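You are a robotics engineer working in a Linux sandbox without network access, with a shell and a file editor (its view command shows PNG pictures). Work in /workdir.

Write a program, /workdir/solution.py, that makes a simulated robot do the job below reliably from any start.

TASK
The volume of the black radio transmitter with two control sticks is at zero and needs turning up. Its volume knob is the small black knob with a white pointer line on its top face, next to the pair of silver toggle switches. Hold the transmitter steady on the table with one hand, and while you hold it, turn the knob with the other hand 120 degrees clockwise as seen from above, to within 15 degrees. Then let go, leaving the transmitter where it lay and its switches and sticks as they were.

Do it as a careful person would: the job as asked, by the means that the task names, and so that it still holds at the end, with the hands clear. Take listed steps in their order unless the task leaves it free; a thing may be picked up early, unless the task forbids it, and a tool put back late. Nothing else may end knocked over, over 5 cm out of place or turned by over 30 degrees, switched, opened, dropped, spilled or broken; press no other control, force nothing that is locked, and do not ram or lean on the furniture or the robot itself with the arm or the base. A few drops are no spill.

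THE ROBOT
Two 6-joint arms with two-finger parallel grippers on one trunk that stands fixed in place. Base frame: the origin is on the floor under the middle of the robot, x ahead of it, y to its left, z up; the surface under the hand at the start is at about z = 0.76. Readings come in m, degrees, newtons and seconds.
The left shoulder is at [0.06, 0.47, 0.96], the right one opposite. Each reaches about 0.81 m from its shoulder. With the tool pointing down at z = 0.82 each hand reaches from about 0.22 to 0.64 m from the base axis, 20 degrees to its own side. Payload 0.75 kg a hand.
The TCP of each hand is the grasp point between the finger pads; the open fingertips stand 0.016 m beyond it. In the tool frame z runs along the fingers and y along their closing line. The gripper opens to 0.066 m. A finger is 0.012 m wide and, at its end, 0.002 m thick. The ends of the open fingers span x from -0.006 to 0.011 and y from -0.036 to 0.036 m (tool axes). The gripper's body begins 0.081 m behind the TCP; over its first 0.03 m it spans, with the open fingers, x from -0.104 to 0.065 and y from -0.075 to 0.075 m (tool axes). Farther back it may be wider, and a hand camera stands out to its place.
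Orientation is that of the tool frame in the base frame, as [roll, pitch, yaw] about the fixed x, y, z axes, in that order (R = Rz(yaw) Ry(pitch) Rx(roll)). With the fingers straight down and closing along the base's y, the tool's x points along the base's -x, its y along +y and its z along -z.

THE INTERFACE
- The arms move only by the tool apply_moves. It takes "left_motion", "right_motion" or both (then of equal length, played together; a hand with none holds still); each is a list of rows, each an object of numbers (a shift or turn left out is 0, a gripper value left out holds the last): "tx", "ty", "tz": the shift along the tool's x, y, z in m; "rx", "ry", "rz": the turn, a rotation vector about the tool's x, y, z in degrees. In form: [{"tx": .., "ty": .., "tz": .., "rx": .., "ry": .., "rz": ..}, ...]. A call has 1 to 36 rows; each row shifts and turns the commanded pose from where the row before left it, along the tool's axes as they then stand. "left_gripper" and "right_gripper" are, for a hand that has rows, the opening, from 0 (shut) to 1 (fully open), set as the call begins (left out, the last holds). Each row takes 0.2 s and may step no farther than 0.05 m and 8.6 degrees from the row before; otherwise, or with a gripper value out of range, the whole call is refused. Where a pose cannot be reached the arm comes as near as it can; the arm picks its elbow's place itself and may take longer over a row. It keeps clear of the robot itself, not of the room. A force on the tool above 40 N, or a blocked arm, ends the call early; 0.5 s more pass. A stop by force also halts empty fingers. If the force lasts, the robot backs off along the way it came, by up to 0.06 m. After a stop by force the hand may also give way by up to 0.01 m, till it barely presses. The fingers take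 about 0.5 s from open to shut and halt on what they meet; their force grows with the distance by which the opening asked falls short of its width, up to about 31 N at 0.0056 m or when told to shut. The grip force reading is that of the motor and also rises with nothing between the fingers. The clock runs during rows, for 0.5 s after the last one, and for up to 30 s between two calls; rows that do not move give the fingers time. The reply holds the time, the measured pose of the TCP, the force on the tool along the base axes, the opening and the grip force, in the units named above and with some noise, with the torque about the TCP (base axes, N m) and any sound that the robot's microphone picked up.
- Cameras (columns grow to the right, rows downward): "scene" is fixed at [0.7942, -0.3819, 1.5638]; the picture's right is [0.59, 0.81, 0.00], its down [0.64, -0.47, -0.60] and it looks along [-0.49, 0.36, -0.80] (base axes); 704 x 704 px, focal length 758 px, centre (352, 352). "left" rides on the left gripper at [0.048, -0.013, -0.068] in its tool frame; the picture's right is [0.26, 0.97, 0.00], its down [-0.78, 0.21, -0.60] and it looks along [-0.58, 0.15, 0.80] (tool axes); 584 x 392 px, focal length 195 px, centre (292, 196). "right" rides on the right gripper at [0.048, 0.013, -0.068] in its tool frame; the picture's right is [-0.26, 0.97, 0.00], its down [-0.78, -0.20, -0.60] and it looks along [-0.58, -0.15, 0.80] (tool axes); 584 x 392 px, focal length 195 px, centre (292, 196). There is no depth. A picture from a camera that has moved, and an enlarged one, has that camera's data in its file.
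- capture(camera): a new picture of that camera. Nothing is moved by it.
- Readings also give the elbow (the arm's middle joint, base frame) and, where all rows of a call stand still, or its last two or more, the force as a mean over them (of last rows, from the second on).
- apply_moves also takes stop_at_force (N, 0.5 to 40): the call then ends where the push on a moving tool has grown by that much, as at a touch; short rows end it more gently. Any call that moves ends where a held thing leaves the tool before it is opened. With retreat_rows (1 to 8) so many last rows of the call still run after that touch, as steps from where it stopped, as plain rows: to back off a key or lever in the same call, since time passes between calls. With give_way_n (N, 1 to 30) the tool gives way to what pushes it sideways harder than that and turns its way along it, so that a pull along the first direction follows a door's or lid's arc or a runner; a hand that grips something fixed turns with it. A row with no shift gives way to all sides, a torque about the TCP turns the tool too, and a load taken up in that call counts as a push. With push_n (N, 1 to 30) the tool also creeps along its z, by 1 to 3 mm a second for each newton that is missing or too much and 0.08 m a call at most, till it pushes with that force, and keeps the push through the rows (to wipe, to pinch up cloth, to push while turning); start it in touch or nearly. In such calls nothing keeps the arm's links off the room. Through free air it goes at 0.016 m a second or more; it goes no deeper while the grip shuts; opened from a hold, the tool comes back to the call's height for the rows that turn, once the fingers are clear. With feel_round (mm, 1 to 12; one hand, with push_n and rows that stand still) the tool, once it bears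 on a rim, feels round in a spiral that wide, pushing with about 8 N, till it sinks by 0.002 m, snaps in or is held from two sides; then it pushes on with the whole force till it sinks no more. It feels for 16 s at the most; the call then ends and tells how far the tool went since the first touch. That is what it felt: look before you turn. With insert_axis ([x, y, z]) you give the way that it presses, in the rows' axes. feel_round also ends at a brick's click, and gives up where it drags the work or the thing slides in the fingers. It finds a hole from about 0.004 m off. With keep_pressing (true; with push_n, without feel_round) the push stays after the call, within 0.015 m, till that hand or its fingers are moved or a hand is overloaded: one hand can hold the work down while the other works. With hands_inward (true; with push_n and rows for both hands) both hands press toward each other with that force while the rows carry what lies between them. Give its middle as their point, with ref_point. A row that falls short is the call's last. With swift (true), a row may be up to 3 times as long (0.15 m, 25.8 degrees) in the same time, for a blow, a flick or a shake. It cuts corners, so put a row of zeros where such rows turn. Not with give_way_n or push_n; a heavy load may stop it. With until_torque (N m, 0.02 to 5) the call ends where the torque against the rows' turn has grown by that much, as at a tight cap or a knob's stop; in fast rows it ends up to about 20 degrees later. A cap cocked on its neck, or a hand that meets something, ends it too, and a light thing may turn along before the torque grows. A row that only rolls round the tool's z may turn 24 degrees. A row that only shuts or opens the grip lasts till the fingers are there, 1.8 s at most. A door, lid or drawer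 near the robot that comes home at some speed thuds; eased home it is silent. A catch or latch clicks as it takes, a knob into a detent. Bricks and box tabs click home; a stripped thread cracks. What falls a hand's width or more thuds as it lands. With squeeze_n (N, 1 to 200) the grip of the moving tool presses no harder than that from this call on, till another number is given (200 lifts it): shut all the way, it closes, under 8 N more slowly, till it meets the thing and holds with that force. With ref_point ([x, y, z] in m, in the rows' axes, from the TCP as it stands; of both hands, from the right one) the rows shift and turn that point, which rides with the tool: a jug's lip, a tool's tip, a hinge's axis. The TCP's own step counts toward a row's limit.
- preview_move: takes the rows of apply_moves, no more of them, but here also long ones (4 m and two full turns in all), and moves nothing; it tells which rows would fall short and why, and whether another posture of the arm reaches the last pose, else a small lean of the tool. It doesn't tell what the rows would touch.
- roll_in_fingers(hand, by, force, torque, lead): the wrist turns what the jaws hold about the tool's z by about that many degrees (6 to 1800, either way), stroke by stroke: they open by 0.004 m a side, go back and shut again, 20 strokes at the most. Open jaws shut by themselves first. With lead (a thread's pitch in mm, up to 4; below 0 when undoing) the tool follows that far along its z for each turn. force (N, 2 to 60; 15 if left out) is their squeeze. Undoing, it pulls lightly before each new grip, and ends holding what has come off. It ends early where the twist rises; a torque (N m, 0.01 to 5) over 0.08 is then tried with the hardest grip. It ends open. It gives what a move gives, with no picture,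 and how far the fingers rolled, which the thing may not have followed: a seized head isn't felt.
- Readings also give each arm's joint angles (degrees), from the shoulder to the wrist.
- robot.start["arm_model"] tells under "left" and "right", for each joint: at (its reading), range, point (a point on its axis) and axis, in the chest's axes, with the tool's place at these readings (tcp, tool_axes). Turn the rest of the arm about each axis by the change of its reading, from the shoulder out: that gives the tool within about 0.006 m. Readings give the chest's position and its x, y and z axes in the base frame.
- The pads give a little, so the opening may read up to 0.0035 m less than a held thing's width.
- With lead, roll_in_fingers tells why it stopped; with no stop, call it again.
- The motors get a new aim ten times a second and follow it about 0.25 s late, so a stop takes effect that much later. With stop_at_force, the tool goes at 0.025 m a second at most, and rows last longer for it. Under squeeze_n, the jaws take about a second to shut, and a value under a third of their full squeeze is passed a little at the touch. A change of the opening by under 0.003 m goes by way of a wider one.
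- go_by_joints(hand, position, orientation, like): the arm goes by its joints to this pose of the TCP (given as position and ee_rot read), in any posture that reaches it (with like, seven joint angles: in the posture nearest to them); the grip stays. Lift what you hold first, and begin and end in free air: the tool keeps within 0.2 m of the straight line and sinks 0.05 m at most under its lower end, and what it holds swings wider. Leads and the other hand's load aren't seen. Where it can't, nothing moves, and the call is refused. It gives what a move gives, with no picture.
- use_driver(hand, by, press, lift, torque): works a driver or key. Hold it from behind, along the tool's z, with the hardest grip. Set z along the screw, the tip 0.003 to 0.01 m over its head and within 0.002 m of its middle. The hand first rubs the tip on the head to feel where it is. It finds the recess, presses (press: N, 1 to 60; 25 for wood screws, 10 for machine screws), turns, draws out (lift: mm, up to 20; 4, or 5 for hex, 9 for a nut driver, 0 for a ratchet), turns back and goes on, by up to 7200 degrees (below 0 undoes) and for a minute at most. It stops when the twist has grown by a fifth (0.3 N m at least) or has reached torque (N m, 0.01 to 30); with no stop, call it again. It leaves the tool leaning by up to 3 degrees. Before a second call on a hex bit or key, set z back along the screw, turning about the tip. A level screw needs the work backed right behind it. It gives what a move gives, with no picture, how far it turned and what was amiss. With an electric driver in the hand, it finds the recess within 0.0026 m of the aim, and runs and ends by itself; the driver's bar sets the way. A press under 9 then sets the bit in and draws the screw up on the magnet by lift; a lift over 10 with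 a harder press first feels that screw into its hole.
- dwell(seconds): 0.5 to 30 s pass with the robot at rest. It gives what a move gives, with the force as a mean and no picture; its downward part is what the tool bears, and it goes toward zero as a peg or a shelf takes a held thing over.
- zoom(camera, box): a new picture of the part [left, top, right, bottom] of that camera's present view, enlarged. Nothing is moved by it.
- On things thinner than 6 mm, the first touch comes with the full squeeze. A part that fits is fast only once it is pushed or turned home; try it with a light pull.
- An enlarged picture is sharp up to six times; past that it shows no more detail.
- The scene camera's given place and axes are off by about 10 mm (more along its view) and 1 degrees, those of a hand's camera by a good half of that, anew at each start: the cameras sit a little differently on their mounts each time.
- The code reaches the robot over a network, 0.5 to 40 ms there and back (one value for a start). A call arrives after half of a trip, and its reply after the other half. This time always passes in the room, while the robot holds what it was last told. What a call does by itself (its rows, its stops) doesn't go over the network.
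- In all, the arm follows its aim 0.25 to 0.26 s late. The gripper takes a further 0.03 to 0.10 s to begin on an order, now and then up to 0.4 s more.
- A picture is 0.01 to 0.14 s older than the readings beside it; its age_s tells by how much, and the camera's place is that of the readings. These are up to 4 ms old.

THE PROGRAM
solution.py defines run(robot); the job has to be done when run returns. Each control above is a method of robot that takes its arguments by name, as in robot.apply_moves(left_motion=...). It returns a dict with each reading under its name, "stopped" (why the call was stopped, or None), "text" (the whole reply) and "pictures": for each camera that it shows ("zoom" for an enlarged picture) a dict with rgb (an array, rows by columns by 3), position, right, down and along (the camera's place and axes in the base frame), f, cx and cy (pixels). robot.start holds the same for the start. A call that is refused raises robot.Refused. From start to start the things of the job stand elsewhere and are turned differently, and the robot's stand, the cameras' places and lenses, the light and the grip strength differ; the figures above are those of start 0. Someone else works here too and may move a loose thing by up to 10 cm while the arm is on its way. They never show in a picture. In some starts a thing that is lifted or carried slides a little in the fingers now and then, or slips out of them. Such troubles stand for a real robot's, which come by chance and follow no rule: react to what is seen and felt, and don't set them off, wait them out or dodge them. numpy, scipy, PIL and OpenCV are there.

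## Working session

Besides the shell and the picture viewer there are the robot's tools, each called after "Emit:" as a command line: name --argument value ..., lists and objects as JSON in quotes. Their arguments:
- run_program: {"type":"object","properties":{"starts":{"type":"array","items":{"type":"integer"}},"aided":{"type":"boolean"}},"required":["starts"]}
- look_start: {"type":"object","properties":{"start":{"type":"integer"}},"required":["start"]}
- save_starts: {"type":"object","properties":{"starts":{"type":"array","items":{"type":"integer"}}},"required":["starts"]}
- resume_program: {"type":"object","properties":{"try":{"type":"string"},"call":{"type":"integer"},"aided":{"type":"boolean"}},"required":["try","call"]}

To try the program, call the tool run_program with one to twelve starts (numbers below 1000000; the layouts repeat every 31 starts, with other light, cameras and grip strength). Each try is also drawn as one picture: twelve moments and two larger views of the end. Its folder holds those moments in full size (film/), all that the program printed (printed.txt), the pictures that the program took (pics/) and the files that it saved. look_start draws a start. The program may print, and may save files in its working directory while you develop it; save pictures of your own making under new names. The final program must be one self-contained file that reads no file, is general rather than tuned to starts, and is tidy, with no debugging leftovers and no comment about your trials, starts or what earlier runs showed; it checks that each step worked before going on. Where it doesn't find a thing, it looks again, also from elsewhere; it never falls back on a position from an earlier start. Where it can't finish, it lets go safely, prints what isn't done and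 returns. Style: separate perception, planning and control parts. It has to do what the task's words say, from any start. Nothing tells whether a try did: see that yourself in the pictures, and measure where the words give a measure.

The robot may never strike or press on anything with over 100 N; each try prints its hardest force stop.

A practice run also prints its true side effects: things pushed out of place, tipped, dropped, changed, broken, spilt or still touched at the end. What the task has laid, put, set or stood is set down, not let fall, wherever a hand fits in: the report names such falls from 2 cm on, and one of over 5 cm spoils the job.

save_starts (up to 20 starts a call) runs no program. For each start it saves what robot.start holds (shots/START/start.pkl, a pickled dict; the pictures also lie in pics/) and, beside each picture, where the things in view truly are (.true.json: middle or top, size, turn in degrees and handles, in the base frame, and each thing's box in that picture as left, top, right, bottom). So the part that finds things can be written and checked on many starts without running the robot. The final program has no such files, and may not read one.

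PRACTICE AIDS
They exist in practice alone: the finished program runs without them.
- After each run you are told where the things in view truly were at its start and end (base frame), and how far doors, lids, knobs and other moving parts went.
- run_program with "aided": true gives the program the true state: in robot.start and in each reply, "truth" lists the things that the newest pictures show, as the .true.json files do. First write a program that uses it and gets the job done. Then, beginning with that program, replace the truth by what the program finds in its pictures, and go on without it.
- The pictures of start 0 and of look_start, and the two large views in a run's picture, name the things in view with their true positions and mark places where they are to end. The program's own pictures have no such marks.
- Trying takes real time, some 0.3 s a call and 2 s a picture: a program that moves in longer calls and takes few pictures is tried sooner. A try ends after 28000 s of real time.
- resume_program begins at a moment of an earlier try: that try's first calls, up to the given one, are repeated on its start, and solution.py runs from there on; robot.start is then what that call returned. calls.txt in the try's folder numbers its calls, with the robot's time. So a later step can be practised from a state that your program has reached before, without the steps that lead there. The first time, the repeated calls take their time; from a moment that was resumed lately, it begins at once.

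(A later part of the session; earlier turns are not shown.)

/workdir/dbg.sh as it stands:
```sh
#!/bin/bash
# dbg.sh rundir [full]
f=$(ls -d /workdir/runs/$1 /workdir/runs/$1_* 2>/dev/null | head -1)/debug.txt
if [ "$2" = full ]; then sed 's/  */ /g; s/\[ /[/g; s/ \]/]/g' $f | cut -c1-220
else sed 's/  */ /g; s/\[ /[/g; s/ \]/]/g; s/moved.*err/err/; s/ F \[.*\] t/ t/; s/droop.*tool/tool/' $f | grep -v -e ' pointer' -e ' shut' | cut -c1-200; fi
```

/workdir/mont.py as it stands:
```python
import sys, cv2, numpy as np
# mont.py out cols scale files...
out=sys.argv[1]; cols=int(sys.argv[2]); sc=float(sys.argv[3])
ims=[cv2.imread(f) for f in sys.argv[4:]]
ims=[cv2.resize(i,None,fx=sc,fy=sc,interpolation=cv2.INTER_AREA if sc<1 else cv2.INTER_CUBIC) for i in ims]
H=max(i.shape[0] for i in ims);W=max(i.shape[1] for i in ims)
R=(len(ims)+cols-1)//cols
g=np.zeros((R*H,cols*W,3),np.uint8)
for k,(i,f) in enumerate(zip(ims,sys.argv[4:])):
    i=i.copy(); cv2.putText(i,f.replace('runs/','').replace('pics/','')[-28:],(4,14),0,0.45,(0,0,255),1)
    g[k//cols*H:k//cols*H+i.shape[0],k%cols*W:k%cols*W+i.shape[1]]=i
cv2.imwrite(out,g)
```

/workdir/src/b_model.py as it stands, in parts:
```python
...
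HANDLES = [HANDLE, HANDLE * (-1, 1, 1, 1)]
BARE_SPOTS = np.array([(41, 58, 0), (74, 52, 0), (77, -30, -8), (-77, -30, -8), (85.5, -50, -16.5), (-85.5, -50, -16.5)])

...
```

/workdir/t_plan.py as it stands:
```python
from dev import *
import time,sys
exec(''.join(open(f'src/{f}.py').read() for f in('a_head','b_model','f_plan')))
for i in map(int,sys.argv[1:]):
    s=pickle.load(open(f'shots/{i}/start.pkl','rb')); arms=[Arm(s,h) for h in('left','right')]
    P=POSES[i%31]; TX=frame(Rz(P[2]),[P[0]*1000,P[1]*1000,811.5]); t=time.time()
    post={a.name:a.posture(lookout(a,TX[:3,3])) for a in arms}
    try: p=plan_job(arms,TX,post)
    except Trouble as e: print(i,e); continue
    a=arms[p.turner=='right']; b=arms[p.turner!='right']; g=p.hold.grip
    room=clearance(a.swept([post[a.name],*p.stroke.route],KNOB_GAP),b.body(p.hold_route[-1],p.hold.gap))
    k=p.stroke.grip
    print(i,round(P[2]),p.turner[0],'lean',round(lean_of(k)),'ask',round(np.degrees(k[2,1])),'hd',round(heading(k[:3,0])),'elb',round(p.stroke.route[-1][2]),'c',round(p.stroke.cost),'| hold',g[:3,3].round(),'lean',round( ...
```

Emit:
run_program --starts '[88,77,89,40,31,32]'

```text
start 88: the program ran to its end; ended at 113 s after 79 calls; force stops 0; side effects: none; picture: runs/020_start88/film.png
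truly, at the start (base frame, m): radio transmitter middle [0.467, 0.215, 0.786], turned 69.0 degrees; transmitter volume knob middle [0.38, 0.202, 0.815], turned to 0.0 degrees (shut 0.0, open 240.0); transmitter mode switch middle [0.38, 0.179, 0.82], turned to -22.0 degrees (shut -22.0, open 22.0); transmitter arm switch middle [0.367, 0.191, 0.82], turned to -22.0 degrees (shut -22.0, open 22.0); throttle stick middle [0.431, 0.166, 0.828], turned to -25.0 degrees (shut -25.0, open 25.0); yaw gimbal middle [0.422, 0.17, 0.811], turned to 0.0 degrees (shut 0.0, open 25.0); transmitter backlight switch middle [0.423, 0.295, 0.82], turned to -22.0 degrees (shut -22.0, open 22.0); pitch stick middle [0.466, 0.28, 0.83], turned to 0.0 degrees (shut 0.0, open 25.0); roll gimbal middle [0.466, 0.28, 0.811], turned to -0.0 degrees (shut 0.0, open 25.0); transmitter calibrate button middle [0.481, 0.186, 0.816], slid to -0.0 (shut 0.0, open 0.001); transmitter beeper button middle [0.486, 0.198, 0.816], slid to -0.0 (shut 0.0, open 0.001); transmitter bind button middle [0.491, 0.211, 0.816], slid to -0.0 (shut 0.0, open 0.001); front right motor middle [0.737, 0.377, 0.97], turned to -0.0 degrees (shut 0.0, open 360.0); transmitter power button middle [0.496, 0.224, 0.816], slid to -0.0 (shut 0.0, open 0.001); action camera middle [0.731, 0.607, 0.901], turned -90.0 degrees; second goggles side strap middle [0.647, 0.561, 0.777]
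truly, at the end (base frame, m): radio transmitter middle [0.467, 0.216, 0.786], turned 69.0 degrees; transmitter volume knob middle [0.38, 0.203, 0.815], turned to 117.8 degrees (shut 0.0, open 240.0); transmitter backlight switch middle [0.423, 0.296, 0.82], turned to -22.0 degrees (shut -22.0, open 22.0); throttle stick middle [0.431, 0.168, 0.828], turned to -25.0 degrees (shut -25.0, open 25.0); pitch stick middle [0.465, 0.282, 0.83], turned to -0.0 degrees (shut 0.0, open 25.0); yaw gimbal middle [0.423, 0.171, 0.811], turned to -0.0 degrees (shut 0.0, open 25.0); roll gimbal middle [0.465, 0.282, 0.811], turned to -0.0 degrees (shut 0.0, open 25.0); transmitter mode switch middle [0.38, 0.18, 0.82], turned to -22.0 degrees (shut -22.0, open 22.0); transmitter calibrate button middle [0.481, 0.187, 0.816], slid to -0.0 (shut 0.0, open 0.001); transmitter arm switch middle [0.368, 0.192, 0.82], turned to -22.0 degrees (shut -22.0, open 22.0); transmitter beeper button middle [0.486, 0.2, 0.816], slid to -0.0 (shut 0.0, open 0.001); transmitter bind button middle [0.491, 0.213, 0.816], slid to -0.0 (shut 0.0, open 0.001); front right motor middle [0.737, 0.377, 0.97], turned to -0.0 degrees (shut 0.0, open 360.0); transmitter power button middle [0.496, 0.226, 0.816], slid to -0.0 (shut 0.0, open 0.001); camera power button middle [0.731, 0.573, 0.906], slid to -0.0 (shut 0.0, open 0.001); camera record button middle [0.709, 0.627, 0.906], slid to -0.0 (shut 0.0, open 0.001)
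truly, parts that move: transmitter volume knob turns from 0 (shut) to 240 (open) degrees: 0 at the start, 0 to 117.8 on the way, 117.8 at the end; transmitter mode switch turns from -22 (shut) to 22 (open) degrees: -22 at the start, -22 to -22 on the way, -22 at the end; transmitter arm switch turns from -22 (shut) to 22 (open) degrees: -22 at the start, -22 to -22 on the way, -22 at the end; throttle stick turns from -25 (shut) to 25 (open) degrees: -25 at the start, -25 to -25 on the way, -25 at the end; yaw gimbal turns from 0 (shut) to 25 (open) degrees: 0 at the start, 0 to 0 on the way, -0 at the end; transmitter backlight switch turns from -22 (shut) to 22 (open) degrees: -22 at the start, -22 to -22 on the way, -22 at the end; pitch stick turns from 0 (shut) to 25 (open) degrees: 0 at the start, 0 to 0 on the way, -0 at the end; roll gimbal turns from 0 (shut) to 25 (open) degrees: -0 at the start, -0 to -0 on the way, -0 at the end
Done: the knob is turned 118 degrees clockwise and the hands are clear.

start 77: the program ran to its end; ended at 111 s after 76 calls; force stops 0; side effects: none; picture: runs/020_start77/film.png
truly, at the start (base frame, m): radio transmitter middle [0.438, 0.207, 0.786], turned 73.0 degrees; transmitter volume knob middle [0.351, 0.188, 0.815], turned to 0.0 degrees (shut 0.0, open 240.0); pitch stick middle [0.431, 0.272, 0.83], turned to 0.0 degrees (shut 0.0, open 25.0); roll gimbal middle [0.431, 0.272, 0.811], turned to -0.0 degrees (shut 0.0, open 25.0); throttle stick middle [0.405, 0.156, 0.828], turned to -25.0 degrees (shut -25.0, open 25.0); transmitter beeper button middle [0.457, 0.192, 0.816], slid to -0.0 (shut 0.0, open 0.001); yaw gimbal middle [0.396, 0.159, 0.811], turned to 0.0 degrees (shut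 0.0, open 25.0); front right motor middle [0.255, 0.788, 0.97], turned to -0.0 degrees (shut 0.0, open 360.0)
truly, at the end (base frame, m): radio transmitter middle [0.438, 0.209, 0.786], turned 74.0 degrees; transmitter volume knob middle [0.352, 0.188, 0.815], turned to 121.1 degrees (shut 0.0, open 240.0); pitch stick middle [0.43, 0.274, 0.83], turned to -0.0 degrees (shut 0.0, open 25.0); transmitter backlight switch middle [0.387, 0.285, 0.82], turned to -22.0 degrees (shut -22.0, open 22.0); roll gimbal middle [0.43, 0.274, 0.811], turned to -0.0 degrees (shut 0.0, open 25.0); transmitter power button middle [0.466, 0.221, 0.816], slid to -0.0 (shut 0.0, open 0.001); transmitter bind button middle [0.462, 0.207, 0.816], slid to -0.0 (shut 0.0, open 0.001); transmitter beeper button middle [0.458, 0.194, 0.816], slid to -0.0 (shut 0.0, open 0.001); throttle stick middle [0.406, 0.157, 0.828], turned to -25.0 degrees (shut -25.0, open 25.0); transmitter arm switch middle [0.341, 0.176, 0.82], turned to -22.0 degrees (shut -22.0, open 22.0); transmitter calibrate button middle [0.454, 0.181, 0.816], slid to -0.0 (shut 0.0, open 0.001); transmitter mode switch middle [0.354, 0.166, 0.82], turned to -22.0 degrees (shut -22.0, open 22.0); yaw gimbal middle [0.397, 0.16, 0.811], turned to -0.0 degrees (shut 0.0, open 25.0)
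truly, parts that move: transmitter volume knob turns from 0 (shut) to 240 (open) degrees: 0 at the start, 0 to 121.1 on the way, 121.1 at the end; pitch stick turns from 0 (shut) to 25 (open) degrees: 0 at the start, 0 to 0 on the way, -0 at the end; roll gimbal turns from 0 (shut) to 25 (open) degrees: -0 at the start, -0 to -0 on the way, -0 at the end; throttle stick turns from -25 (shut) to 25 (open) degrees: -25 at the start, -25 to -25 on the way, -25 at the end; transmitter beeper button slides from 0 (shut) to 1 (open) mm: -0 at the start, -0 to -0 on the way, -0 at the end; yaw gimbal turns from 0 (shut) to 25 (open) degrees: 0 at the start, 0 to 0 on the way, -0 at the end; front right motor turns from 0 (shut) to 360 (open) degrees: -0 at the start, -0 to -0 on the way, -0 at the end; transmitter arm switch turns from -22 (shut) to 22 (open) degrees: -22 at the start, -22 to -22 on the way, -22 at the end
Done: the knob is turned 121 degrees clockwise and the hands are clear.

start 89: the program ran to its end; ended at 106 s after 78 calls; force stops 0; side effects: none; picture: runs/020_start89/film.png
truly, at the start (base frame, m): radio transmitter middle [0.586, -0.028, 0.786], turned 92.0 degrees; transmitter volume knob middle [0.511, -0.075, 0.815], turned to 0.0 degrees (shut 0.0, open 240.0); transmitter backlight switch middle [0.514, 0.028, 0.82], turned to -22.0 degrees (shut -22.0, open 22.0); pitch stick middle [0.559, 0.031, 0.83], turned to 0.0 degrees (shut 0.0, open 25.0); transmitter arm switch middle [0.504, -0.09, 0.82], turned to -22.0 degrees (shut -22.0, open 22.0); roll gimbal middle [0.559, 0.031, 0.811], turned to -0.0 degrees (shut 0.0, open 25.0); transmitter mode switch middle [0.521, -0.095, 0.82], turned to -22.0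 degrees (shut -22.0, open 22.0); throttle stick middle [0.572, -0.087, 0.828], turned to -25.0 degrees (shut -25.0, open 25.0); yaw gimbal middle [0.563, -0.087, 0.811], turned to 0.0 degrees (shut 0.0, open 25.0); transmitter power button middle [0.609, -0.008, 0.816], slid to -0.0 (shut 0.0, open 0.001); transmitter bind button middle [0.609, -0.022, 0.816], slid to -0.0 (shut 0.0, open 0.001); transmitter beeper button middle [0.61, -0.036, 0.816], slid to -0.0 (shut 0.0, open 0.001); transmitter calibrate button middle [0.611, -0.049, 0.816], slid to -0.0 (shut 0.0, open 0.001); front right motor middle [0.737, 0.277, 0.97], turned to -0.0 degrees (shut 0.0, open 360.0)
truly, at the end (base frame, m): radio transmitter middle [0.585, -0.026, 0.786], turned 95.0 degrees; transmitter volume knob middle [0.512, -0.076, 0.815], turned to 123.2 degrees (shut 0.0, open 240.0); front right motor middle [0.737, 0.277, 0.97], turned to -0.0 degrees (shut 0.0, open 360.0); pitch stick middle [0.554, 0.032, 0.83], turned to -0.0 degrees (shut 0.0, open 25.0); transmitter mode switch middle [0.522, -0.096, 0.82], turned to -22.0 degrees (shut -22.0, open 22.0); transmitter backlight switch middle [0.509, 0.026, 0.82], turned to -22.0 degrees (shut -22.0, open 22.0); transmitter arm switch middle [0.506, -0.091, 0.82], turned to -22.0 degrees (shut -22.0, open 22.0); throttle stick middle [0.574, -0.085, 0.828], turned to -25.0 degrees (shut -25.0, open 25.0); roll gimbal middle [0.554, 0.032, 0.811], turned to -0.0 degrees (shut 0.0, open 25.0); yaw gimbal middle [0.564, -0.086, 0.811], turned to -0.0 degrees (shut 0.0, open 25.0); transmitter power button middle [0.606, -0.005, 0.816], slid to -0.0 (shut 0.0, open 0.001); transmitter bind button middle [0.607, -0.018, 0.816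], slid to -0.0 (shut 0.0, open 0.001); transmitter calibrate button middle [0.61, -0.046, 0.816], slid to -0.0 (shut 0.0, open 0.001); transmitter beeper button middle [0.609, -0.032, 0.816], slid to -0.0 (shut 0.0, open 0.001); camera power button middle [0.731, 0.473, 0.906], slid to -0.0 (shut 0.0, open 0.001); blue battery plug middle [0.538, -0.534, 0.764], turned -6.0 degrees
truly, parts that move: transmitter volume knob turns from 0 (shut) to 240 (open) degrees: 0 at the start, 0 to 123.2 on the way, 123.2 at the end; transmitter backlight switch turns from -22 (shut) to 22 (open) degrees: -22 at the start, -22 to -22 on the way, -22 at the end; pitch stick turns from 0 (shut) to 25 (open) degrees: 0 at the start, 0 to 0 on the way, -0 at the end; transmitter arm switch turns from -22 (shut) to 22 (open) degrees: -22 at the start, -22 to -22 on the way, -22 at the end; roll gimbal turns from 0 (shut) to 25 (open) degrees: -0 at the start, -0 to -0 on the way, -0 at the end; transmitter mode switch turns from -22 (shut) to 22 (open) degrees: -22 at the start, -22 to -22 on the way, -22 at the end; throttle stick turns from -25 (shut) to 25 (open) degrees: -25 at the start, -25 to -25 on the way, -25 at the end; yaw gimbal turns from 0 (shut) to 25 (open) degrees: 0 at the start, 0 to 0 on the way, -0 at the end
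Done: the knob is turned 121 degrees clockwise and the hands are clear.

start 40: the program ran to its end; ended at 276 s after 143 calls; force stops 0; side effects: none; picture: runs/020_start40/film.png
truly, at the start (base frame, m): radio transmitter middle [0.451, 0.18, 0.786], turned 148.0 degrees; transmitter volume knob middle [0.448, 0.091, 0.815], turned to 0.0 degrees (shut 0.0, open 240.0); pitch stick middle [0.387, 0.19, 0.83], turned to 0.0 degrees (shut 0.0, open 25.0); transmitter backlight switch middle [0.364, 0.151, 0.82], turned to -22.0 degrees (shut -22.0, open 22.0); roll gimbal middle [0.387, 0.19, 0.811], turned to -0.0 degrees (shut 0.0, open 25.0); transmitter power button middle [0.448, 0.209, 0.816], slid to -0.0 (shut 0.0, open 0.001); transmitter bind button middle [0.459, 0.202, 0.816], slid to -0.0 (shut 0.0, open 0.001); transmitter beeper button middle [0.471, 0.195, 0.816], slid to -0.0 (shut 0.0, open 0.001); transmitter arm switch middle [0.456, 0.077, 0.82], turned to -22.0 degrees (shut -22.0, open 22.0); transmitter calibrate button middle [0.483, 0.187, 0.816], slid to -0.0 (shut 0.0, open 0.001); transmitter mode switch middle [0.47, 0.087, 0.82], turned to -22.0 degrees (shut -22.0, open 22.0); throttle stick middle [0.492, 0.135, 0.828], turned to -25.0 degrees (shut -25.0, open 25.0); yaw gimbal middle [0.487, 0.127, 0.811], turned to 0.0 degrees (shut 0.0, open 25.0)
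truly, at the end (base frame, m): radio transmitter middle [0.464, 0.175, 0.786], turned 145.0 degrees; transmitter volume knob middle [0.456, 0.087, 0.815], turned to 0.0 degrees (shut 0.0, open 240.0); transmitter arm switch middle [0.464, 0.072, 0.82], turned to -22.0 degrees (shut -22.0, open 22.0); transmitter mode switch middle [0.478, 0.082, 0.82], turned to -22.0 degrees (shut -22.0, open 22.0); throttle stick middle [0.503, 0.128, 0.828], turned to -25.0 degrees (shut -25.0, open 25.0); yaw gimbal middle [0.497, 0.121, 0.811], turned to -0.2 degrees (shut 0.0, open 25.0); transmitter backlight switch middle [0.376, 0.151, 0.82], turned to -21.7 degrees (shut -22.0, open 22.0); pitch stick middle [0.4, 0.189, 0.83], turned to -0.3 degrees (shut 0.0, open 25.0); transmitter power button middle [0.462, 0.205, 0.816], slid to -0.0 (shut 0.0, open 0.001); transmitter bind button middle [0.473, 0.197, 0.816], slid to -0.0 (shut 0.0, open 0.001); roll gimbal middle [0.4, 0.189, 0.811], turned to -0.2 degrees (shut 0.0, open 25.0); transmitter beeper button middle [0.485, 0.189, 0.816], slid to -0.0 (shut 0.0, open 0.001); transmitter calibrate button middle [0.496, 0.181, 0.816], slid to -0.0 (shut 0.0, open 0.001)
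truly, parts that move: transmitter volume knob turns from 0 (shut) to 240 (open) degrees: 0 at the start, 0 to 0 on the way, 0 at the end; pitch stick turns from 0 (shut) to 25 (open) degrees: 0 at the start, -0.3 to 0.1 on the way, -0.3 at the end; transmitter backlight switch turns from -22 (shut) to 22 (open) degrees: -22 at the start, -22 to -21.2 on the way, -21.7 at the end; roll gimbal turns from 0 (shut) to 25 (open) degrees: -0 at the start, -0.3 to 0.2 on the way, -0.2 at the end; transmitter power button slides from 0 (shut) to 1 (open) mm: -0 at the start, -0 to -0 on the way, -0 at the end; transmitter bind button slides from 0 (shut) to 1 (open) mm: -0 at the start, -0 to -0 on the way, -0 at the end; transmitter beeper button slides from 0 (shut) to 1 (open) mm: -0 at the start, -0 to -0 on the way, -0 at the end; transmitter arm switch turns from -22 (shut) to 22 (open) degrees: -22 at the start, -22 to -22 on the way, -22 at the end
Breaking off: the holding hand has missed its place on the transmitter.
Breaking off: the holding hand has missed its place on the transmitter.
Breaking off: the holding hand has missed its place on the transmitter.
Breaking off: the holding hand has missed its place on the transmitter.
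Breaking off: the holding hand has missed its place on the transmitter.
Not done: the knob is turned about 0 of 120 degrees.

start 31: the program ran to its end; ended at 109 s after 80 calls; force stops 0; side effects: none; picture: runs/020_start31/film.png
truly, at the start (base frame, m): radio transmitter middle [0.554, -0.038, 0.786], turned 70.0 degrees; transmitter volume knob middle [0.467, -0.052, 0.815], turned to 0.0 degrees (shut 0.0, open 240.0); transmitter mode switch middle [0.468, -0.075, 0.82], turned to -22.0 degrees (shut -22.0, open 22.0); transmitter arm switch middle [0.455, -0.063, 0.82], turned to -22.0 degrees (shut -22.0, open 22.0); throttle stick middle [0.519, -0.087, 0.828], turned to -25.0 degrees (shut -25.0, open 25.0); yaw gimbal middle [0.511, -0.084, 0.811], turned to 0.0 degrees (shut 0.0, open 25.0); transmitter calibrate button middle [0.569, -0.067, 0.816], slid to -0.0 (shut 0.0, open 0.001); transmitter beeper button middle [0.573, -0.054, 0.816], slid to -0.0 (shut 0.0, open 0.001); transmitter backlight switch middle [0.509, 0.041, 0.82], turned to -22.0 degrees (shut -22.0, open 22.0); transmitter bind button middle [0.578, -0.041, 0.816], slid to -0.0 (shut 0.0, open 0.001); transmitter power button middle [0.583, -0.028, 0.816], slid to -0.0 (shut 0.0, open 0.001); pitch stick middle [0.551, 0.028, 0.83], turned to 0.0 degrees (shut 0.0, open 25.0); roll gimbal middle [0.551, 0.028, 0.811], turned to -0.0 degrees (shut 0.0, open 25.0); blue battery plug middle [0.538, -0.534, 0.764], turned -6.0 degrees
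truly, at the end (base frame, m): radio transmitter middle [0.554, -0.037, 0.786], turned 71.0 degrees; transmitter volume knob middle [0.467, -0.054, 0.815], turned to 121.2 degrees (shut 0.0, open 240.0); transmitter backlight switch middle [0.507, 0.041, 0.82], turned to -22.0 degrees (shut -22.0, open 22.0); front right motor middle [0.737, 0.277, 0.97], turned to -0.0 degrees (shut 0.0, open 360.0); pitch stick middle [0.55, 0.028, 0.83], turned to -0.0 degrees (shut 0.0, open 25.0); throttle stick middle [0.519, -0.087, 0.828], turned to -25.0 degrees (shut -25.0, open 25.0); roll gimbal middle [0.55, 0.028, 0.811], turned to 0.0 degrees (shut 0.0, open 25.0); transmitter mode switch middle [0.468, -0.076, 0.82], turned to -22.0 degrees (shut -22.0, open 22.0); yaw gimbal middle [0.511, -0.084, 0.811], turned to 0.0 degrees (shut 0.0, open 25.0); transmitter arm switch middle [0.455, -0.065, 0.82], turned to -22.0 degrees (shut -22.0, open 22.0); transmitter calibrate button middle [0.569, -0.066, 0.816], slid to -0.0 (shut 0.0, open 0.001); transmitter beeper button middle [0.573, -0.053, 0.816], slid to -0.0 (shut 0.0, open 0.001); transmitter power button middle [0.582, -0.027, 0.816], slid to -0.0 (shut 0.0, open 0.001); transmitter bind button middle [0.578, -0.04, 0.816], slid to -0.0 (shut 0.0, open 0.001); blue battery plug middle [0.538, -0.534, 0.764], turned -6.0 degrees; second goggles side strap middle [0.647, 0.461, 0.777]
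truly, parts that move: transmitter volume knob turns from 0 (shut) to 240 (open) degrees: 0 at the start, 0 to 121.2 on the way, 121.2 at the end; transmitter mode switch turns from -22 (shut) to 22 (open) degrees: -22 at the start, -22 to -22 on the way, -22 at the end; transmitter arm switch turns from -22 (shut) to 22 (open) degrees: -22 at the start, -22 to -22 on the way, -22 at the end; throttle stick turns from -25 (shut) to 25 (open) degrees: -25 at the start, -25 to -25 on the way, -25 at the end; yaw gimbal turns from 0 (shut) to 25 (open) degrees: 0 at the start, 0 to 0 on the way, 0 at the end; transmitter calibrate button slides from 0 (shut) to 1 (open) mm: -0 at the start, -0 to -0 on the way, -0 at the end; transmitter beeper button slides from 0 (shut) to 1 (open) mm: -0 at the start, -0 to -0 on the way, -0 at the end; transmitter backlight switch turns from -22 (shut) to 22 (open) degrees: -22 at the start, -22 to -22 on the way, -22 at the end
Done: the knob is turned 122 degrees clockwise and the hands are clear.

start 32: the program ran to its end; ended at 274 s after 132 calls; force stops 0; side effects: none; picture: runs/020_start32/film.png
truly, at the start (base frame, m): radio transmitter middle [0.336, 0.206, 0.786], turned -164.0 degrees; transmitter volume knob middle [0.4, 0.144, 0.815], turned to 0.0 degrees (shut 0.0, open 240.0); transmitter bind button middle [0.325, 0.227, 0.816], slid to -0.0 (shut 0.0, open 0.001); transmitter power button middle [0.311, 0.223, 0.816], slid to -0.0 (shut 0.0, open 0.001); transmitter beeper button middle [0.338, 0.23, 0.816], slid to -0.0 (shut 0.0, open 0.001); transmitter calibrate button middle [0.351, 0.234, 0.816], slid to -0.0 (shut 0.0, open 0.001); pitch stick middle [0.285, 0.165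, 0.83], turned to 0.0 degrees (shut 0.0, open 25.0); throttle stick middle [0.397, 0.206, 0.828], turned to -25.0 degrees (shut -25.0, open 25.0); roll gimbal middle [0.285, 0.165, 0.811], turned to -0.0 degrees (shut 0.0, open 25.0); yaw gimbal middle [0.399, 0.197, 0.811], turned to 0.0 degrees (shut 0.0, open 25.0); transmitter backlight switch middle [0.3, 0.122, 0.82], turned to -22.0 degrees (shut -22.0, open 22.0)
truly, at the end (base frame, m): radio transmitter middle [0.364, 0.231, 0.786], turned -162.0 degrees; transmitter volume knob middle [0.429, 0.171, 0.815], turned to 0.0 degrees (shut 0.0, open 240.0); transmitter calibrate button middle [0.378, 0.26, 0.816], slid to -0.0 (shut 0.0, open 0.001); transmitter beeper button middle [0.365, 0.256, 0.816], slid to -0.0 (shut 0.0, open 0.001); transmitter bind button middle [0.352, 0.252, 0.816], slid to -0.0 (shut 0.0, open 0.001); transmitter backlight switch middle [0.33, 0.147, 0.82], turned to -22.0 degrees (shut -22.0, open 22.0); transmitter power button middle [0.339, 0.248, 0.816], slid to -0.0 (shut 0.0, open 0.001); throttle stick middle [0.425, 0.234, 0.828], turned to -25.0 degrees (shut -25.0, open 25.0); pitch stick middle [0.314, 0.189, 0.83], turned to -0.3 degrees (shut 0.0, open 25.0); yaw gimbal middle [0.427, 0.225, 0.811], turned to -0.2 degrees (shut 0.0, open 25.0); roll gimbal middle [0.314, 0.189, 0.811], turned to -0.3 degrees (shut 0.0, open 25.0); transmitter mode switch middle [0.446, 0.186, 0.82], turned to -22.0 degrees (shut -22.0, open 22.0); front right motor middle [0.255, 0.788, 0.97], turned to -0.0 degrees (shut 0.0, open 360.0); monitor power button middle [0.414, 0.73, 0.785], slid to -0.0 (shut 0.0, open 0.001); monitor source button middle [0.411, 0.743, 0.785], slid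 to -0.0 (shut 0.0, open 0.001); field monitor middle [0.461, 0.806, 0.822], turned -77.0 degrees
truly, parts that move: transmitter volume knob turns from 0 (shut) to 240 (open) degrees: 0 at the start, 0 to 0 on the way, 0 at the end; transmitter bind button slides from 0 (shut) to 1 (open) mm: -0 at the start, -0 to -0 on the way, -0 at the end; transmitter power button slides from 0 (shut) to 1 (open) mm: -0 at the start, -0 to -0 on the way, -0 at the end; transmitter beeper button slides from 0 (shut) to 1 (open) mm: -0 at the start, -0 to -0 on the way, -0 at the end; transmitter calibrate button slides from 0 (shut) to 1 (open) mm: -0 at the start, -0 to -0 on the way, -0 at the end; pitch stick turns from 0 (shut) to 25 (open) degrees: 0 at the start, -0.3 to 0.1 on the way, -0.3 at the end; throttle stick turns from -25 (shut) to 25 (open) degrees: -25 at the start, -25 to -25 on the way, -25 at the end; roll gimbal turns from 0 (shut) to 25 (open) degrees: -0 at the start, -0.3 to 0.1 on the way, -0.3 at the end
Breaking off: the holding hand has missed its place on the transmitter.
Breaking off: the holding hand has missed its place on the transmitter.
Breaking off: the holding hand has missed its place on the transmitter.
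Breaking off: the holding hand has missed its place on the transmitter.
Breaking off: the holding hand has missed its place on the transmitter.
Not done: the knob is turned about 0 of 120 degrees.
```

```bash
cd /workdir; for s in 40 32; do ./dbg.sh 020_start$s full | grep -v -e pic -e ' fit ' | sed 's/sag.*err/err/' | head -24; done; for s in 88 77 89 31; do ./dbg.sh 020_start$s full | grep -e 'held?' | head -3; done
```

```text
1 fingers 81 108 0.2
2 fingers 99 108 0.15
4 fingers 90 108 0.18
5 fingers 108 108 0.15
7 left face [448.46 180.77 808.32] 147.6 change [-1.54 -31.23 -3.18] droop [-2.96 0.09 0.] tool [167.14 -183.21 217.93]
9 right face [454.81 179.24 811.46] 146.9 change [-4.19 -5.76 -0.04] droop [-0.7 -0.13 0.] tool [-86.94 222.44 194.26]
10 PLAN left lean 3.99999999999995 -17.012373218406054 [44.32 43.33 68.05 -0.02 64.67 -21.1] hold [83.63 60.92 12.46] 54.99999999999999 0.0 [71.87 57.91 58.22 -62.46 24.76 3.67]
11 right moved [31.06 9.78 9.68 -74.28 -44.23 -43.43] miss [-0.04 0.21 -0.38 -0.1 0.13 0.03] err [1.17 0.85 0.39] F [1.9, 9.4, 0.3] t 28.7
13 right face [450.11 177.29 807.61] 147.6 change [-4.7 -1.95 -3.84] droop [-0.26 -0.78 0.] tool [95.84 112.4 135.27]
14 right moved [-0.06 6.79 4.6 -19.25 -5.28 22.36] miss [-0.02 0.02 -0.21 0.35 -0.03 -0.26] err [0.17 0.73 0.78] F [1.8, 3.5, -0.8] t 33.1
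16 right face [449.65 176.26 807.23] 149.3 change [-0.46 -1.03 -0.38] droop [-0.59 -0.59 0.] tool [99.79 112.29 53.77]
17 right moved [-2.14 5.51 -6.07 0.27 -2.91 -2.68] miss [0.09 -0.12 0.22 0.03 0.14 -0.02] err [-0.84 -0.71 -0.19] F [-2.8, -4.3, 0.0] t 35.4
19 right face [450.59 176.13 807.01] 148.4 change [0.94 -0.14 -0.22] droop [-0.4 -0.57 0.] tool [89.73 91.69 32.57]
20 right moved [-1.18 7.37 -12.03 10.98 1.41 -12.14] miss [0.03 -0. 0.01 0.92 0.28 -1.06] err [-0.5 -0.92 -1.22] F [-0.9, -0.9, 0.3] t 38.9
21 right moved [0. 0.99 0. -0. -0. 0.] miss [-0.03 -0.59 -0.11 0.3 -0.1 -0.5] err [0.54 1.89 7.69] F [-0.7, -4.1, 0.8] t 40.5
23 held? 7.685804446640191 0.2 [-0.7, -4.1, 0.8] [-0.74 -1.35 0.49]
24 right moved [0. 1.98 0. -0. -0. 0.] miss [0.33 -0.8 -0.04 0.01 0. -0.3] err [-2.89 3.92 9.96] F [-3.2, -10.3, 6.1] t 42.5
26 held? 9.962846821869675 0.2 [-3.2, -10.3, 6.1] [-5.29 -2.42 -13.46]
27 right moved [0. 1.99 0. -0. -0. 0.] miss [0.26 -1.15 -0.17 -0.41 -0.21 0.2] err [-1.67 6. 15.57] F [0.6, 11.4, 2.5] t 44.5
29 held? 15.569287073789155 0.2 [0.6, 11.4, 2.5] [-8.77 -1.89 -21.79]
30 TROUBLE the holding hand has missed its place on the transmitter
31 right moved [0. 0. 0. 0. 0. 0.] miss [0.03 0. 0.03 -0.69 0. 0.7] err [0.16 0.27 0.48] F [4.3, 16.8, -4.5] t 45.9
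32 right moved [1.95 -10.29 14.63 -10.01 -0.02 11.98] miss [-0.05 0.44 0.04 -0.49 0.12 0.72] err [0.8 -1.4 -4.71] F [2.6, 7.4, -5.1] t 49.5
33 right moved [0.79 -12.08 -0.98 18.1 6.61 -19.2] miss [-0.29 0.41 -0.33 0.6 -0.22 -0.6] err [2.28 0.32 -2.79] F [3.4, 10.7, -2.3] t 51.7
1 fingers 105 108 0.15
2 fingers 100 108 0.15
5 left face [340.59 207.57 808.25] -162.8 change [13.59 -16.43 -3.25] droop [-1.24 -2.14 0.] tool [-33.37 -210.6 217.64]
7 right face [343.87 204.1 809.33] -165.7 change [-1.13 -4.9 -2.17] droop [-0.15 0.09 0.] tool [101.81 253.68 214.41]
8 PLAN left lean 3.99999999999995 -17.01632120238646 [44.37 32.1 89.09 -3.73 56.4 30.49] hold [84.14 58.17 13.66] 45.0 0.0 [64.4 44.96 78.77 52.08 22.22 -145.97]
9 right moved [9.44 14.85 0.18 21.58 -32.61 -179.3] miss [0.02 0.09 -0.01 -0.09 0.08 -0.2] err [-0.25 -0.11 -1.02] F [2.6, 4.3, 0.1] t 27.0
11 right face [340.67 203.41 809.89] -165.6 change [-3.19 -0.69 0.56] droop [-0.27 -0.39 0.] tool [92.19 108.06 141.04]
12 right moved [1.52 6.16 6.47 16.18 -11.58 -14.89] miss [-0.07 -0.11 -0.08 -0.19 0.18 -0.01] err [0.39 -0.02 1.33] F [1.6, 2.3, -1.4] t 31.0
14 right face [340.89 199.91 809.5] -165.2 change [0.21 -3.5 -0.39] droop [-0.31 -0.32 0.] tool [98.8 101.39 64.88]
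15 right moved [0.87 5.97 -5.09 1.47 -0.95 -1.12] miss [0.02 0.05 0.12 -0.47 0.06 0.32] err [-0.58 -1. -1.71] F [-2.7, -5.1, -2.3] t 33.3
17 right face [339.79 201.64 808.64] -164.5 change [-1.09 1.73 -0.86] droop [-0.68 -0.13 0.] tool [92.95 83.32 37.57]
18 right moved [0.95 6.01 -7.23 -1.21 0.16 1.71] miss [0.03 -0.02 0.02 -0.28 -0.05 0.29] err [-0.03 -0.15 -0.12] F [3.9, 5.3, -1.7] t 36.7
19 right moved [-0. 1.09 0. 0. -0. -0.] miss [0.07 -0.55 0.02 -0.1 -0.11 0.] err [0.18 1.39 5.92] F [-3.2, -6.5, 1.6] t 38.3
21 held? 5.915805550105347 0.0 [-3.2, -6.5, 1.6] [-0.95 -1.15 -0.18]
22 right moved [-0. 2.19 0. 0. -0. -0.] miss [0.15 -0.44 -0.14 0.1 0.18 0.] err [-1.34 2.3 5.56] F [1.4, 4.4, 1.2] t 40.2
24 held? 5.5601001767780645 0.0 [1.4, 4.4, 1.2] [-4.7 -4.05 -18.51]
25 TROUBLE the holding hand has missed its place on the transmitter
26 right moved [0. 0. 0. 0. 0. 0.] miss [-0.05 -0.04 -0.05 -0.2 0.12 0.1] err [0.35 -0.1 0.45] F [-4.3, -10.1, 0.8] t 41.6
27 right moved [-1.71 -9.11 9.63 2.23 0.81 -3.47] miss [-0.02 0.02 -0.22 -0.23 0. 0.17] err [0.82 0.81 0.99] F [4.6, 5.8, -2.5] t 45.2
28 right moved [-1.77 -11.23 -3.34 -17.29 11.17 16.9] miss [0.11 -0.04 -0.22 -0.4 0.1 0.1] err [-0.39 0.71 1.36] F [-3.1, -5.2, -2.9] t 47.6
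29 right moved [-9.56 -14.9 0.05 -21.09 32.43 179.4] miss [0. -0.48 -0.2 -0.03 0.08 -0.1] err [-0.02 -0.07 5.12] F [-2.7, -3.9, -4.5] t 54.7
32 left face [346.26 213.81 808.12] -161.9 change [1.26 -4.19 -3.38] droop [-1.22 -2.22 0.] tool [-35.19 -208.6 219.1]
34 right face [348.89 211.22 808.86] -164.8 change [0.89 2.22 -2.64] droop [-0.24 0.19 0.] tool [102.4 251.46 214.49]
35 PLAN left lean 3.99999999999995 -17.016940125531473 [43.16 32.04 89.27 -3.73 56.28 30.24] hold [84.38 58.03 13.54] 45.0 0.0 [64.12 46.3 76.16 49.66 22.97 -144.61]
23 held? 11.79074618831487 0.0 [-0.6, -1.8, 4.5] [0.72 -1.29 4.52]
26 held? 19.433169610767663 0.0 [-3.4, -5.8, 8.2] [3.73 -1.7 0.04]
59 held? 19.393679088820818 0.0 [-0.7, -3.5, 7.8] [3.93 -1.32 0.]
24 held? 6.832954899082324 0.0 [4.3, 3.2, 1.7] [0.75 -2.07 -0.28]
27 held? 23.522485830887717 0.0 [2.7, 0.3, 8.1] [2.81 -0.31 -0.66]
60 held? 23.581304258261525 0.0 [-0.2, -1.1, 9.0] [2.8 -0.24 -0.6]
22 held? 6.620803289715468 0.1 [-6.5, 5.3, 1.8] [1.12 0.54 0.92]
25 held? 22.341922459135617 0.1 [-0.4, -0.5, 6.2] [3.85 -0.9 -0.65]
52 held? 22.245207106472208 0.1 [0.7, -0.7, 4.9] [3.5 -0.68 -0.74]
23 held? 10.758590693348651 0.0 [0.0, 0.3, 2.3] [-0.11 0.53 4.11]
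26 held? 22.933790479708705 0.0 [-13.8, 8.6, 11.5] [0.9 -0.48 3.14]
59 held? 22.884619559128282 0.0 [1.1, -0.3, 7.8] [0.96 -0.57 3.09]
```

```bash
cd /workdir; F=""; for s in 40 32; do F="$F $(ls runs/020_start$s/pics/*right.png | sort | sed -n '3,4p' | tr '\n' ' ')"; done; echo $F; python - $F <<'E'
import sys,cv2,numpy as np
ims=[cv2.resize((255*(cv2.imread(f)/255.)**.55).astype(np.uint8)[90:290,140:444],None,fx=2.1,fy=2.1,interpolation=cv2.INTER_CUBIC) for f in sys.argv[1:]]
cv2.imwrite('/tmp/m1.png',np.vstack([np.hstack(ims[i:i+2]) for i in (0,2)]))
E
```

```text
runs/020_start40/pics/031_right.png runs/020_start40/pics/033_right.png runs/020_start32/pics/026_right.png runs/020_start32/pics/029_right.png
```

View /tmp/m1.png

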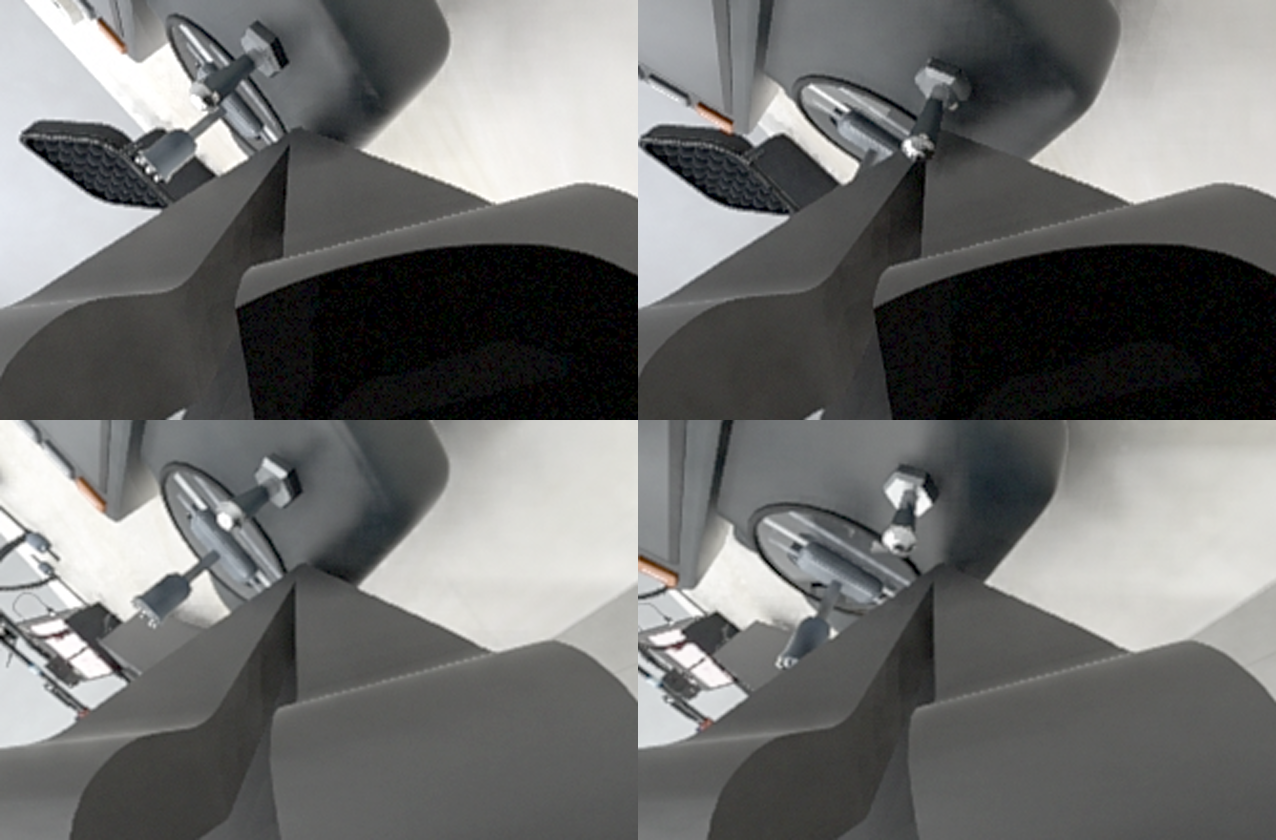

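```bash
cd /workdir; python t_plan.py 0 1 9 15 26 27; sed -i 's/BARE_SPOTS = np.array(\[(41, 58, 0), (74, 52, 0), /BARE_SPOTS = np.array([(41, 58, 0), /' src/b_model.py; echo; python t_plan.py 1 9; cp src/b_model.py /tmp/b.py; sed -i 's/BARE_SPOTS = np.array(\[(41, 58, 0), /BARE_SPOTS = np.array([/' src/b_model.py; echo; python t_plan.py 1 9; cp /tmp/b.py src/b_model.py; nproc
```

```text
0 70 r lean 12 ask 6 hd -44 elb 57 c 28 | hold [ 84. -23.   5.] lean 45 w 0.0 c 46 elb 52 room 54 5
1 -164 l lean 4 ask 1 hd -17 elb 90 c 1 | hold [84. 58. 14.] lean 45 w 0.0 c 66 elb 79 room 15 4
9 148 l lean 4 ask 0 hd -17 elb 68 c 1 | hold [84. 61. 12.] lean 55 w 0.0 c 69 elb 59 room 22 5
15 73 l lean 0 ask 0 hd -17 elb 106 c 1 | hold [-97. -49.  -5.] lean 50 w 0.0 c 47 elb 59 room 49 4
26 68 l lean 0 ask 0 hd -17 elb 103 c 1 | hold [-97. -50.  -5.] lean 50 w 0.0 c 48 elb 50 room 52 3
27 92 r lean 8 ask 7 hd -17 elb 48 c 25 | hold [ 87. -29.   7.] lean 40 w 0.0 c 43 elb 56 room 53 4

1 -164 r lean 36 ask -10 hd 179 elb 38 c 124 | hold [-88. -63. -25.] lean 0 w 29.0 c 0 elb 111 room 60 5
9 148 r lean 28 ask 24 hd -26 elb 44 c 132 | hold [ 88. -63. -25.] lean 0 w 29.0 c 0 elb 109 room 97 5

1 -164 r lean 36 ask -10 hd 179 elb 38 c 124 | hold [-88. -63. -25.] lean 0 w 29.0 c 0 elb 111 room 60 5
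9 148 r lean 28 ask 24 hd -26 elb 44 c 132 | hold [ 88. -63. -25.] lean 0 w 29.0 c 0 elb 109 room 97 4
2
```

```bash
cd /workdir; ls runs/020_start40/*.jpg | head -12; python mont.py /tmp/m1.png 2 0.62 runs/020_start40/d015_fit.jpg runs/020_start32/d013_fit.jpg $(ls runs/020_start88/d01*_fit.jpg | sed -n 2p) $(ls runs/020_start31/d01*_fit.jpg | sed -n 2p); head -40 runs/020_start32/calls.txt | cut -c1-90
```

```text
runs/020_start40/d001_fingers.jpg
runs/020_start40/d002_fingers.jpg
runs/020_start40/d003_fit.jpg
runs/020_start40/d004_fingers.jpg
runs/020_start40/d005_fingers.jpg
runs/020_start40/d006_fit.jpg
runs/020_start40/d008_fit.jpg
runs/020_start40/d012_fit.jpg
runs/020_start40/d015_fit.jpg
runs/020_start40/d018_fit.jpg
runs/020_start40/d035_fit.jpg
runs/020_start40/d036_fit.jpg
1 1.2 s apply_moves
2 1.2 s zoom
3 2.7 s apply_moves
4 2.7 s zoom
5 3.1 s capture
6 7.6 s go_by_joints
7 9.4 s go_by_joints
8 9.4 s capture
9 10.6 s zoom
10 11.8 s capture
11 12.9 s zoom
12 19.9 s apply_moves
13 27.0 s apply_moves
14 27.1 s zoom
15 31.0 s apply_moves
16 31.1 s zoom
17 33.3 s apply_moves
18 33.3 s zoom
19 34.6 s apply_moves
20 36.7 s apply_moves
21 38.3 s apply_moves
22 38.3 s capture
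23 40.2 s apply_moves
24 40.2 s capture
25 41.6 s apply_moves
26 42.7 s apply_moves
27 45.2 s apply_moves
28 47.6 s apply_moves
29 54.7 s apply_moves
30 54.7 s capture
31 58.3 s go_by_joints
32 59.0 s go_by_joints
33 59.0 s capture
34 60.4 s zoom
35 61.6 s capture
36 63.3 s zoom
37 71.0 s apply_moves
38 78.1 s apply_moves
39 78.1 s zoom
40 82.3 s apply_moves
```

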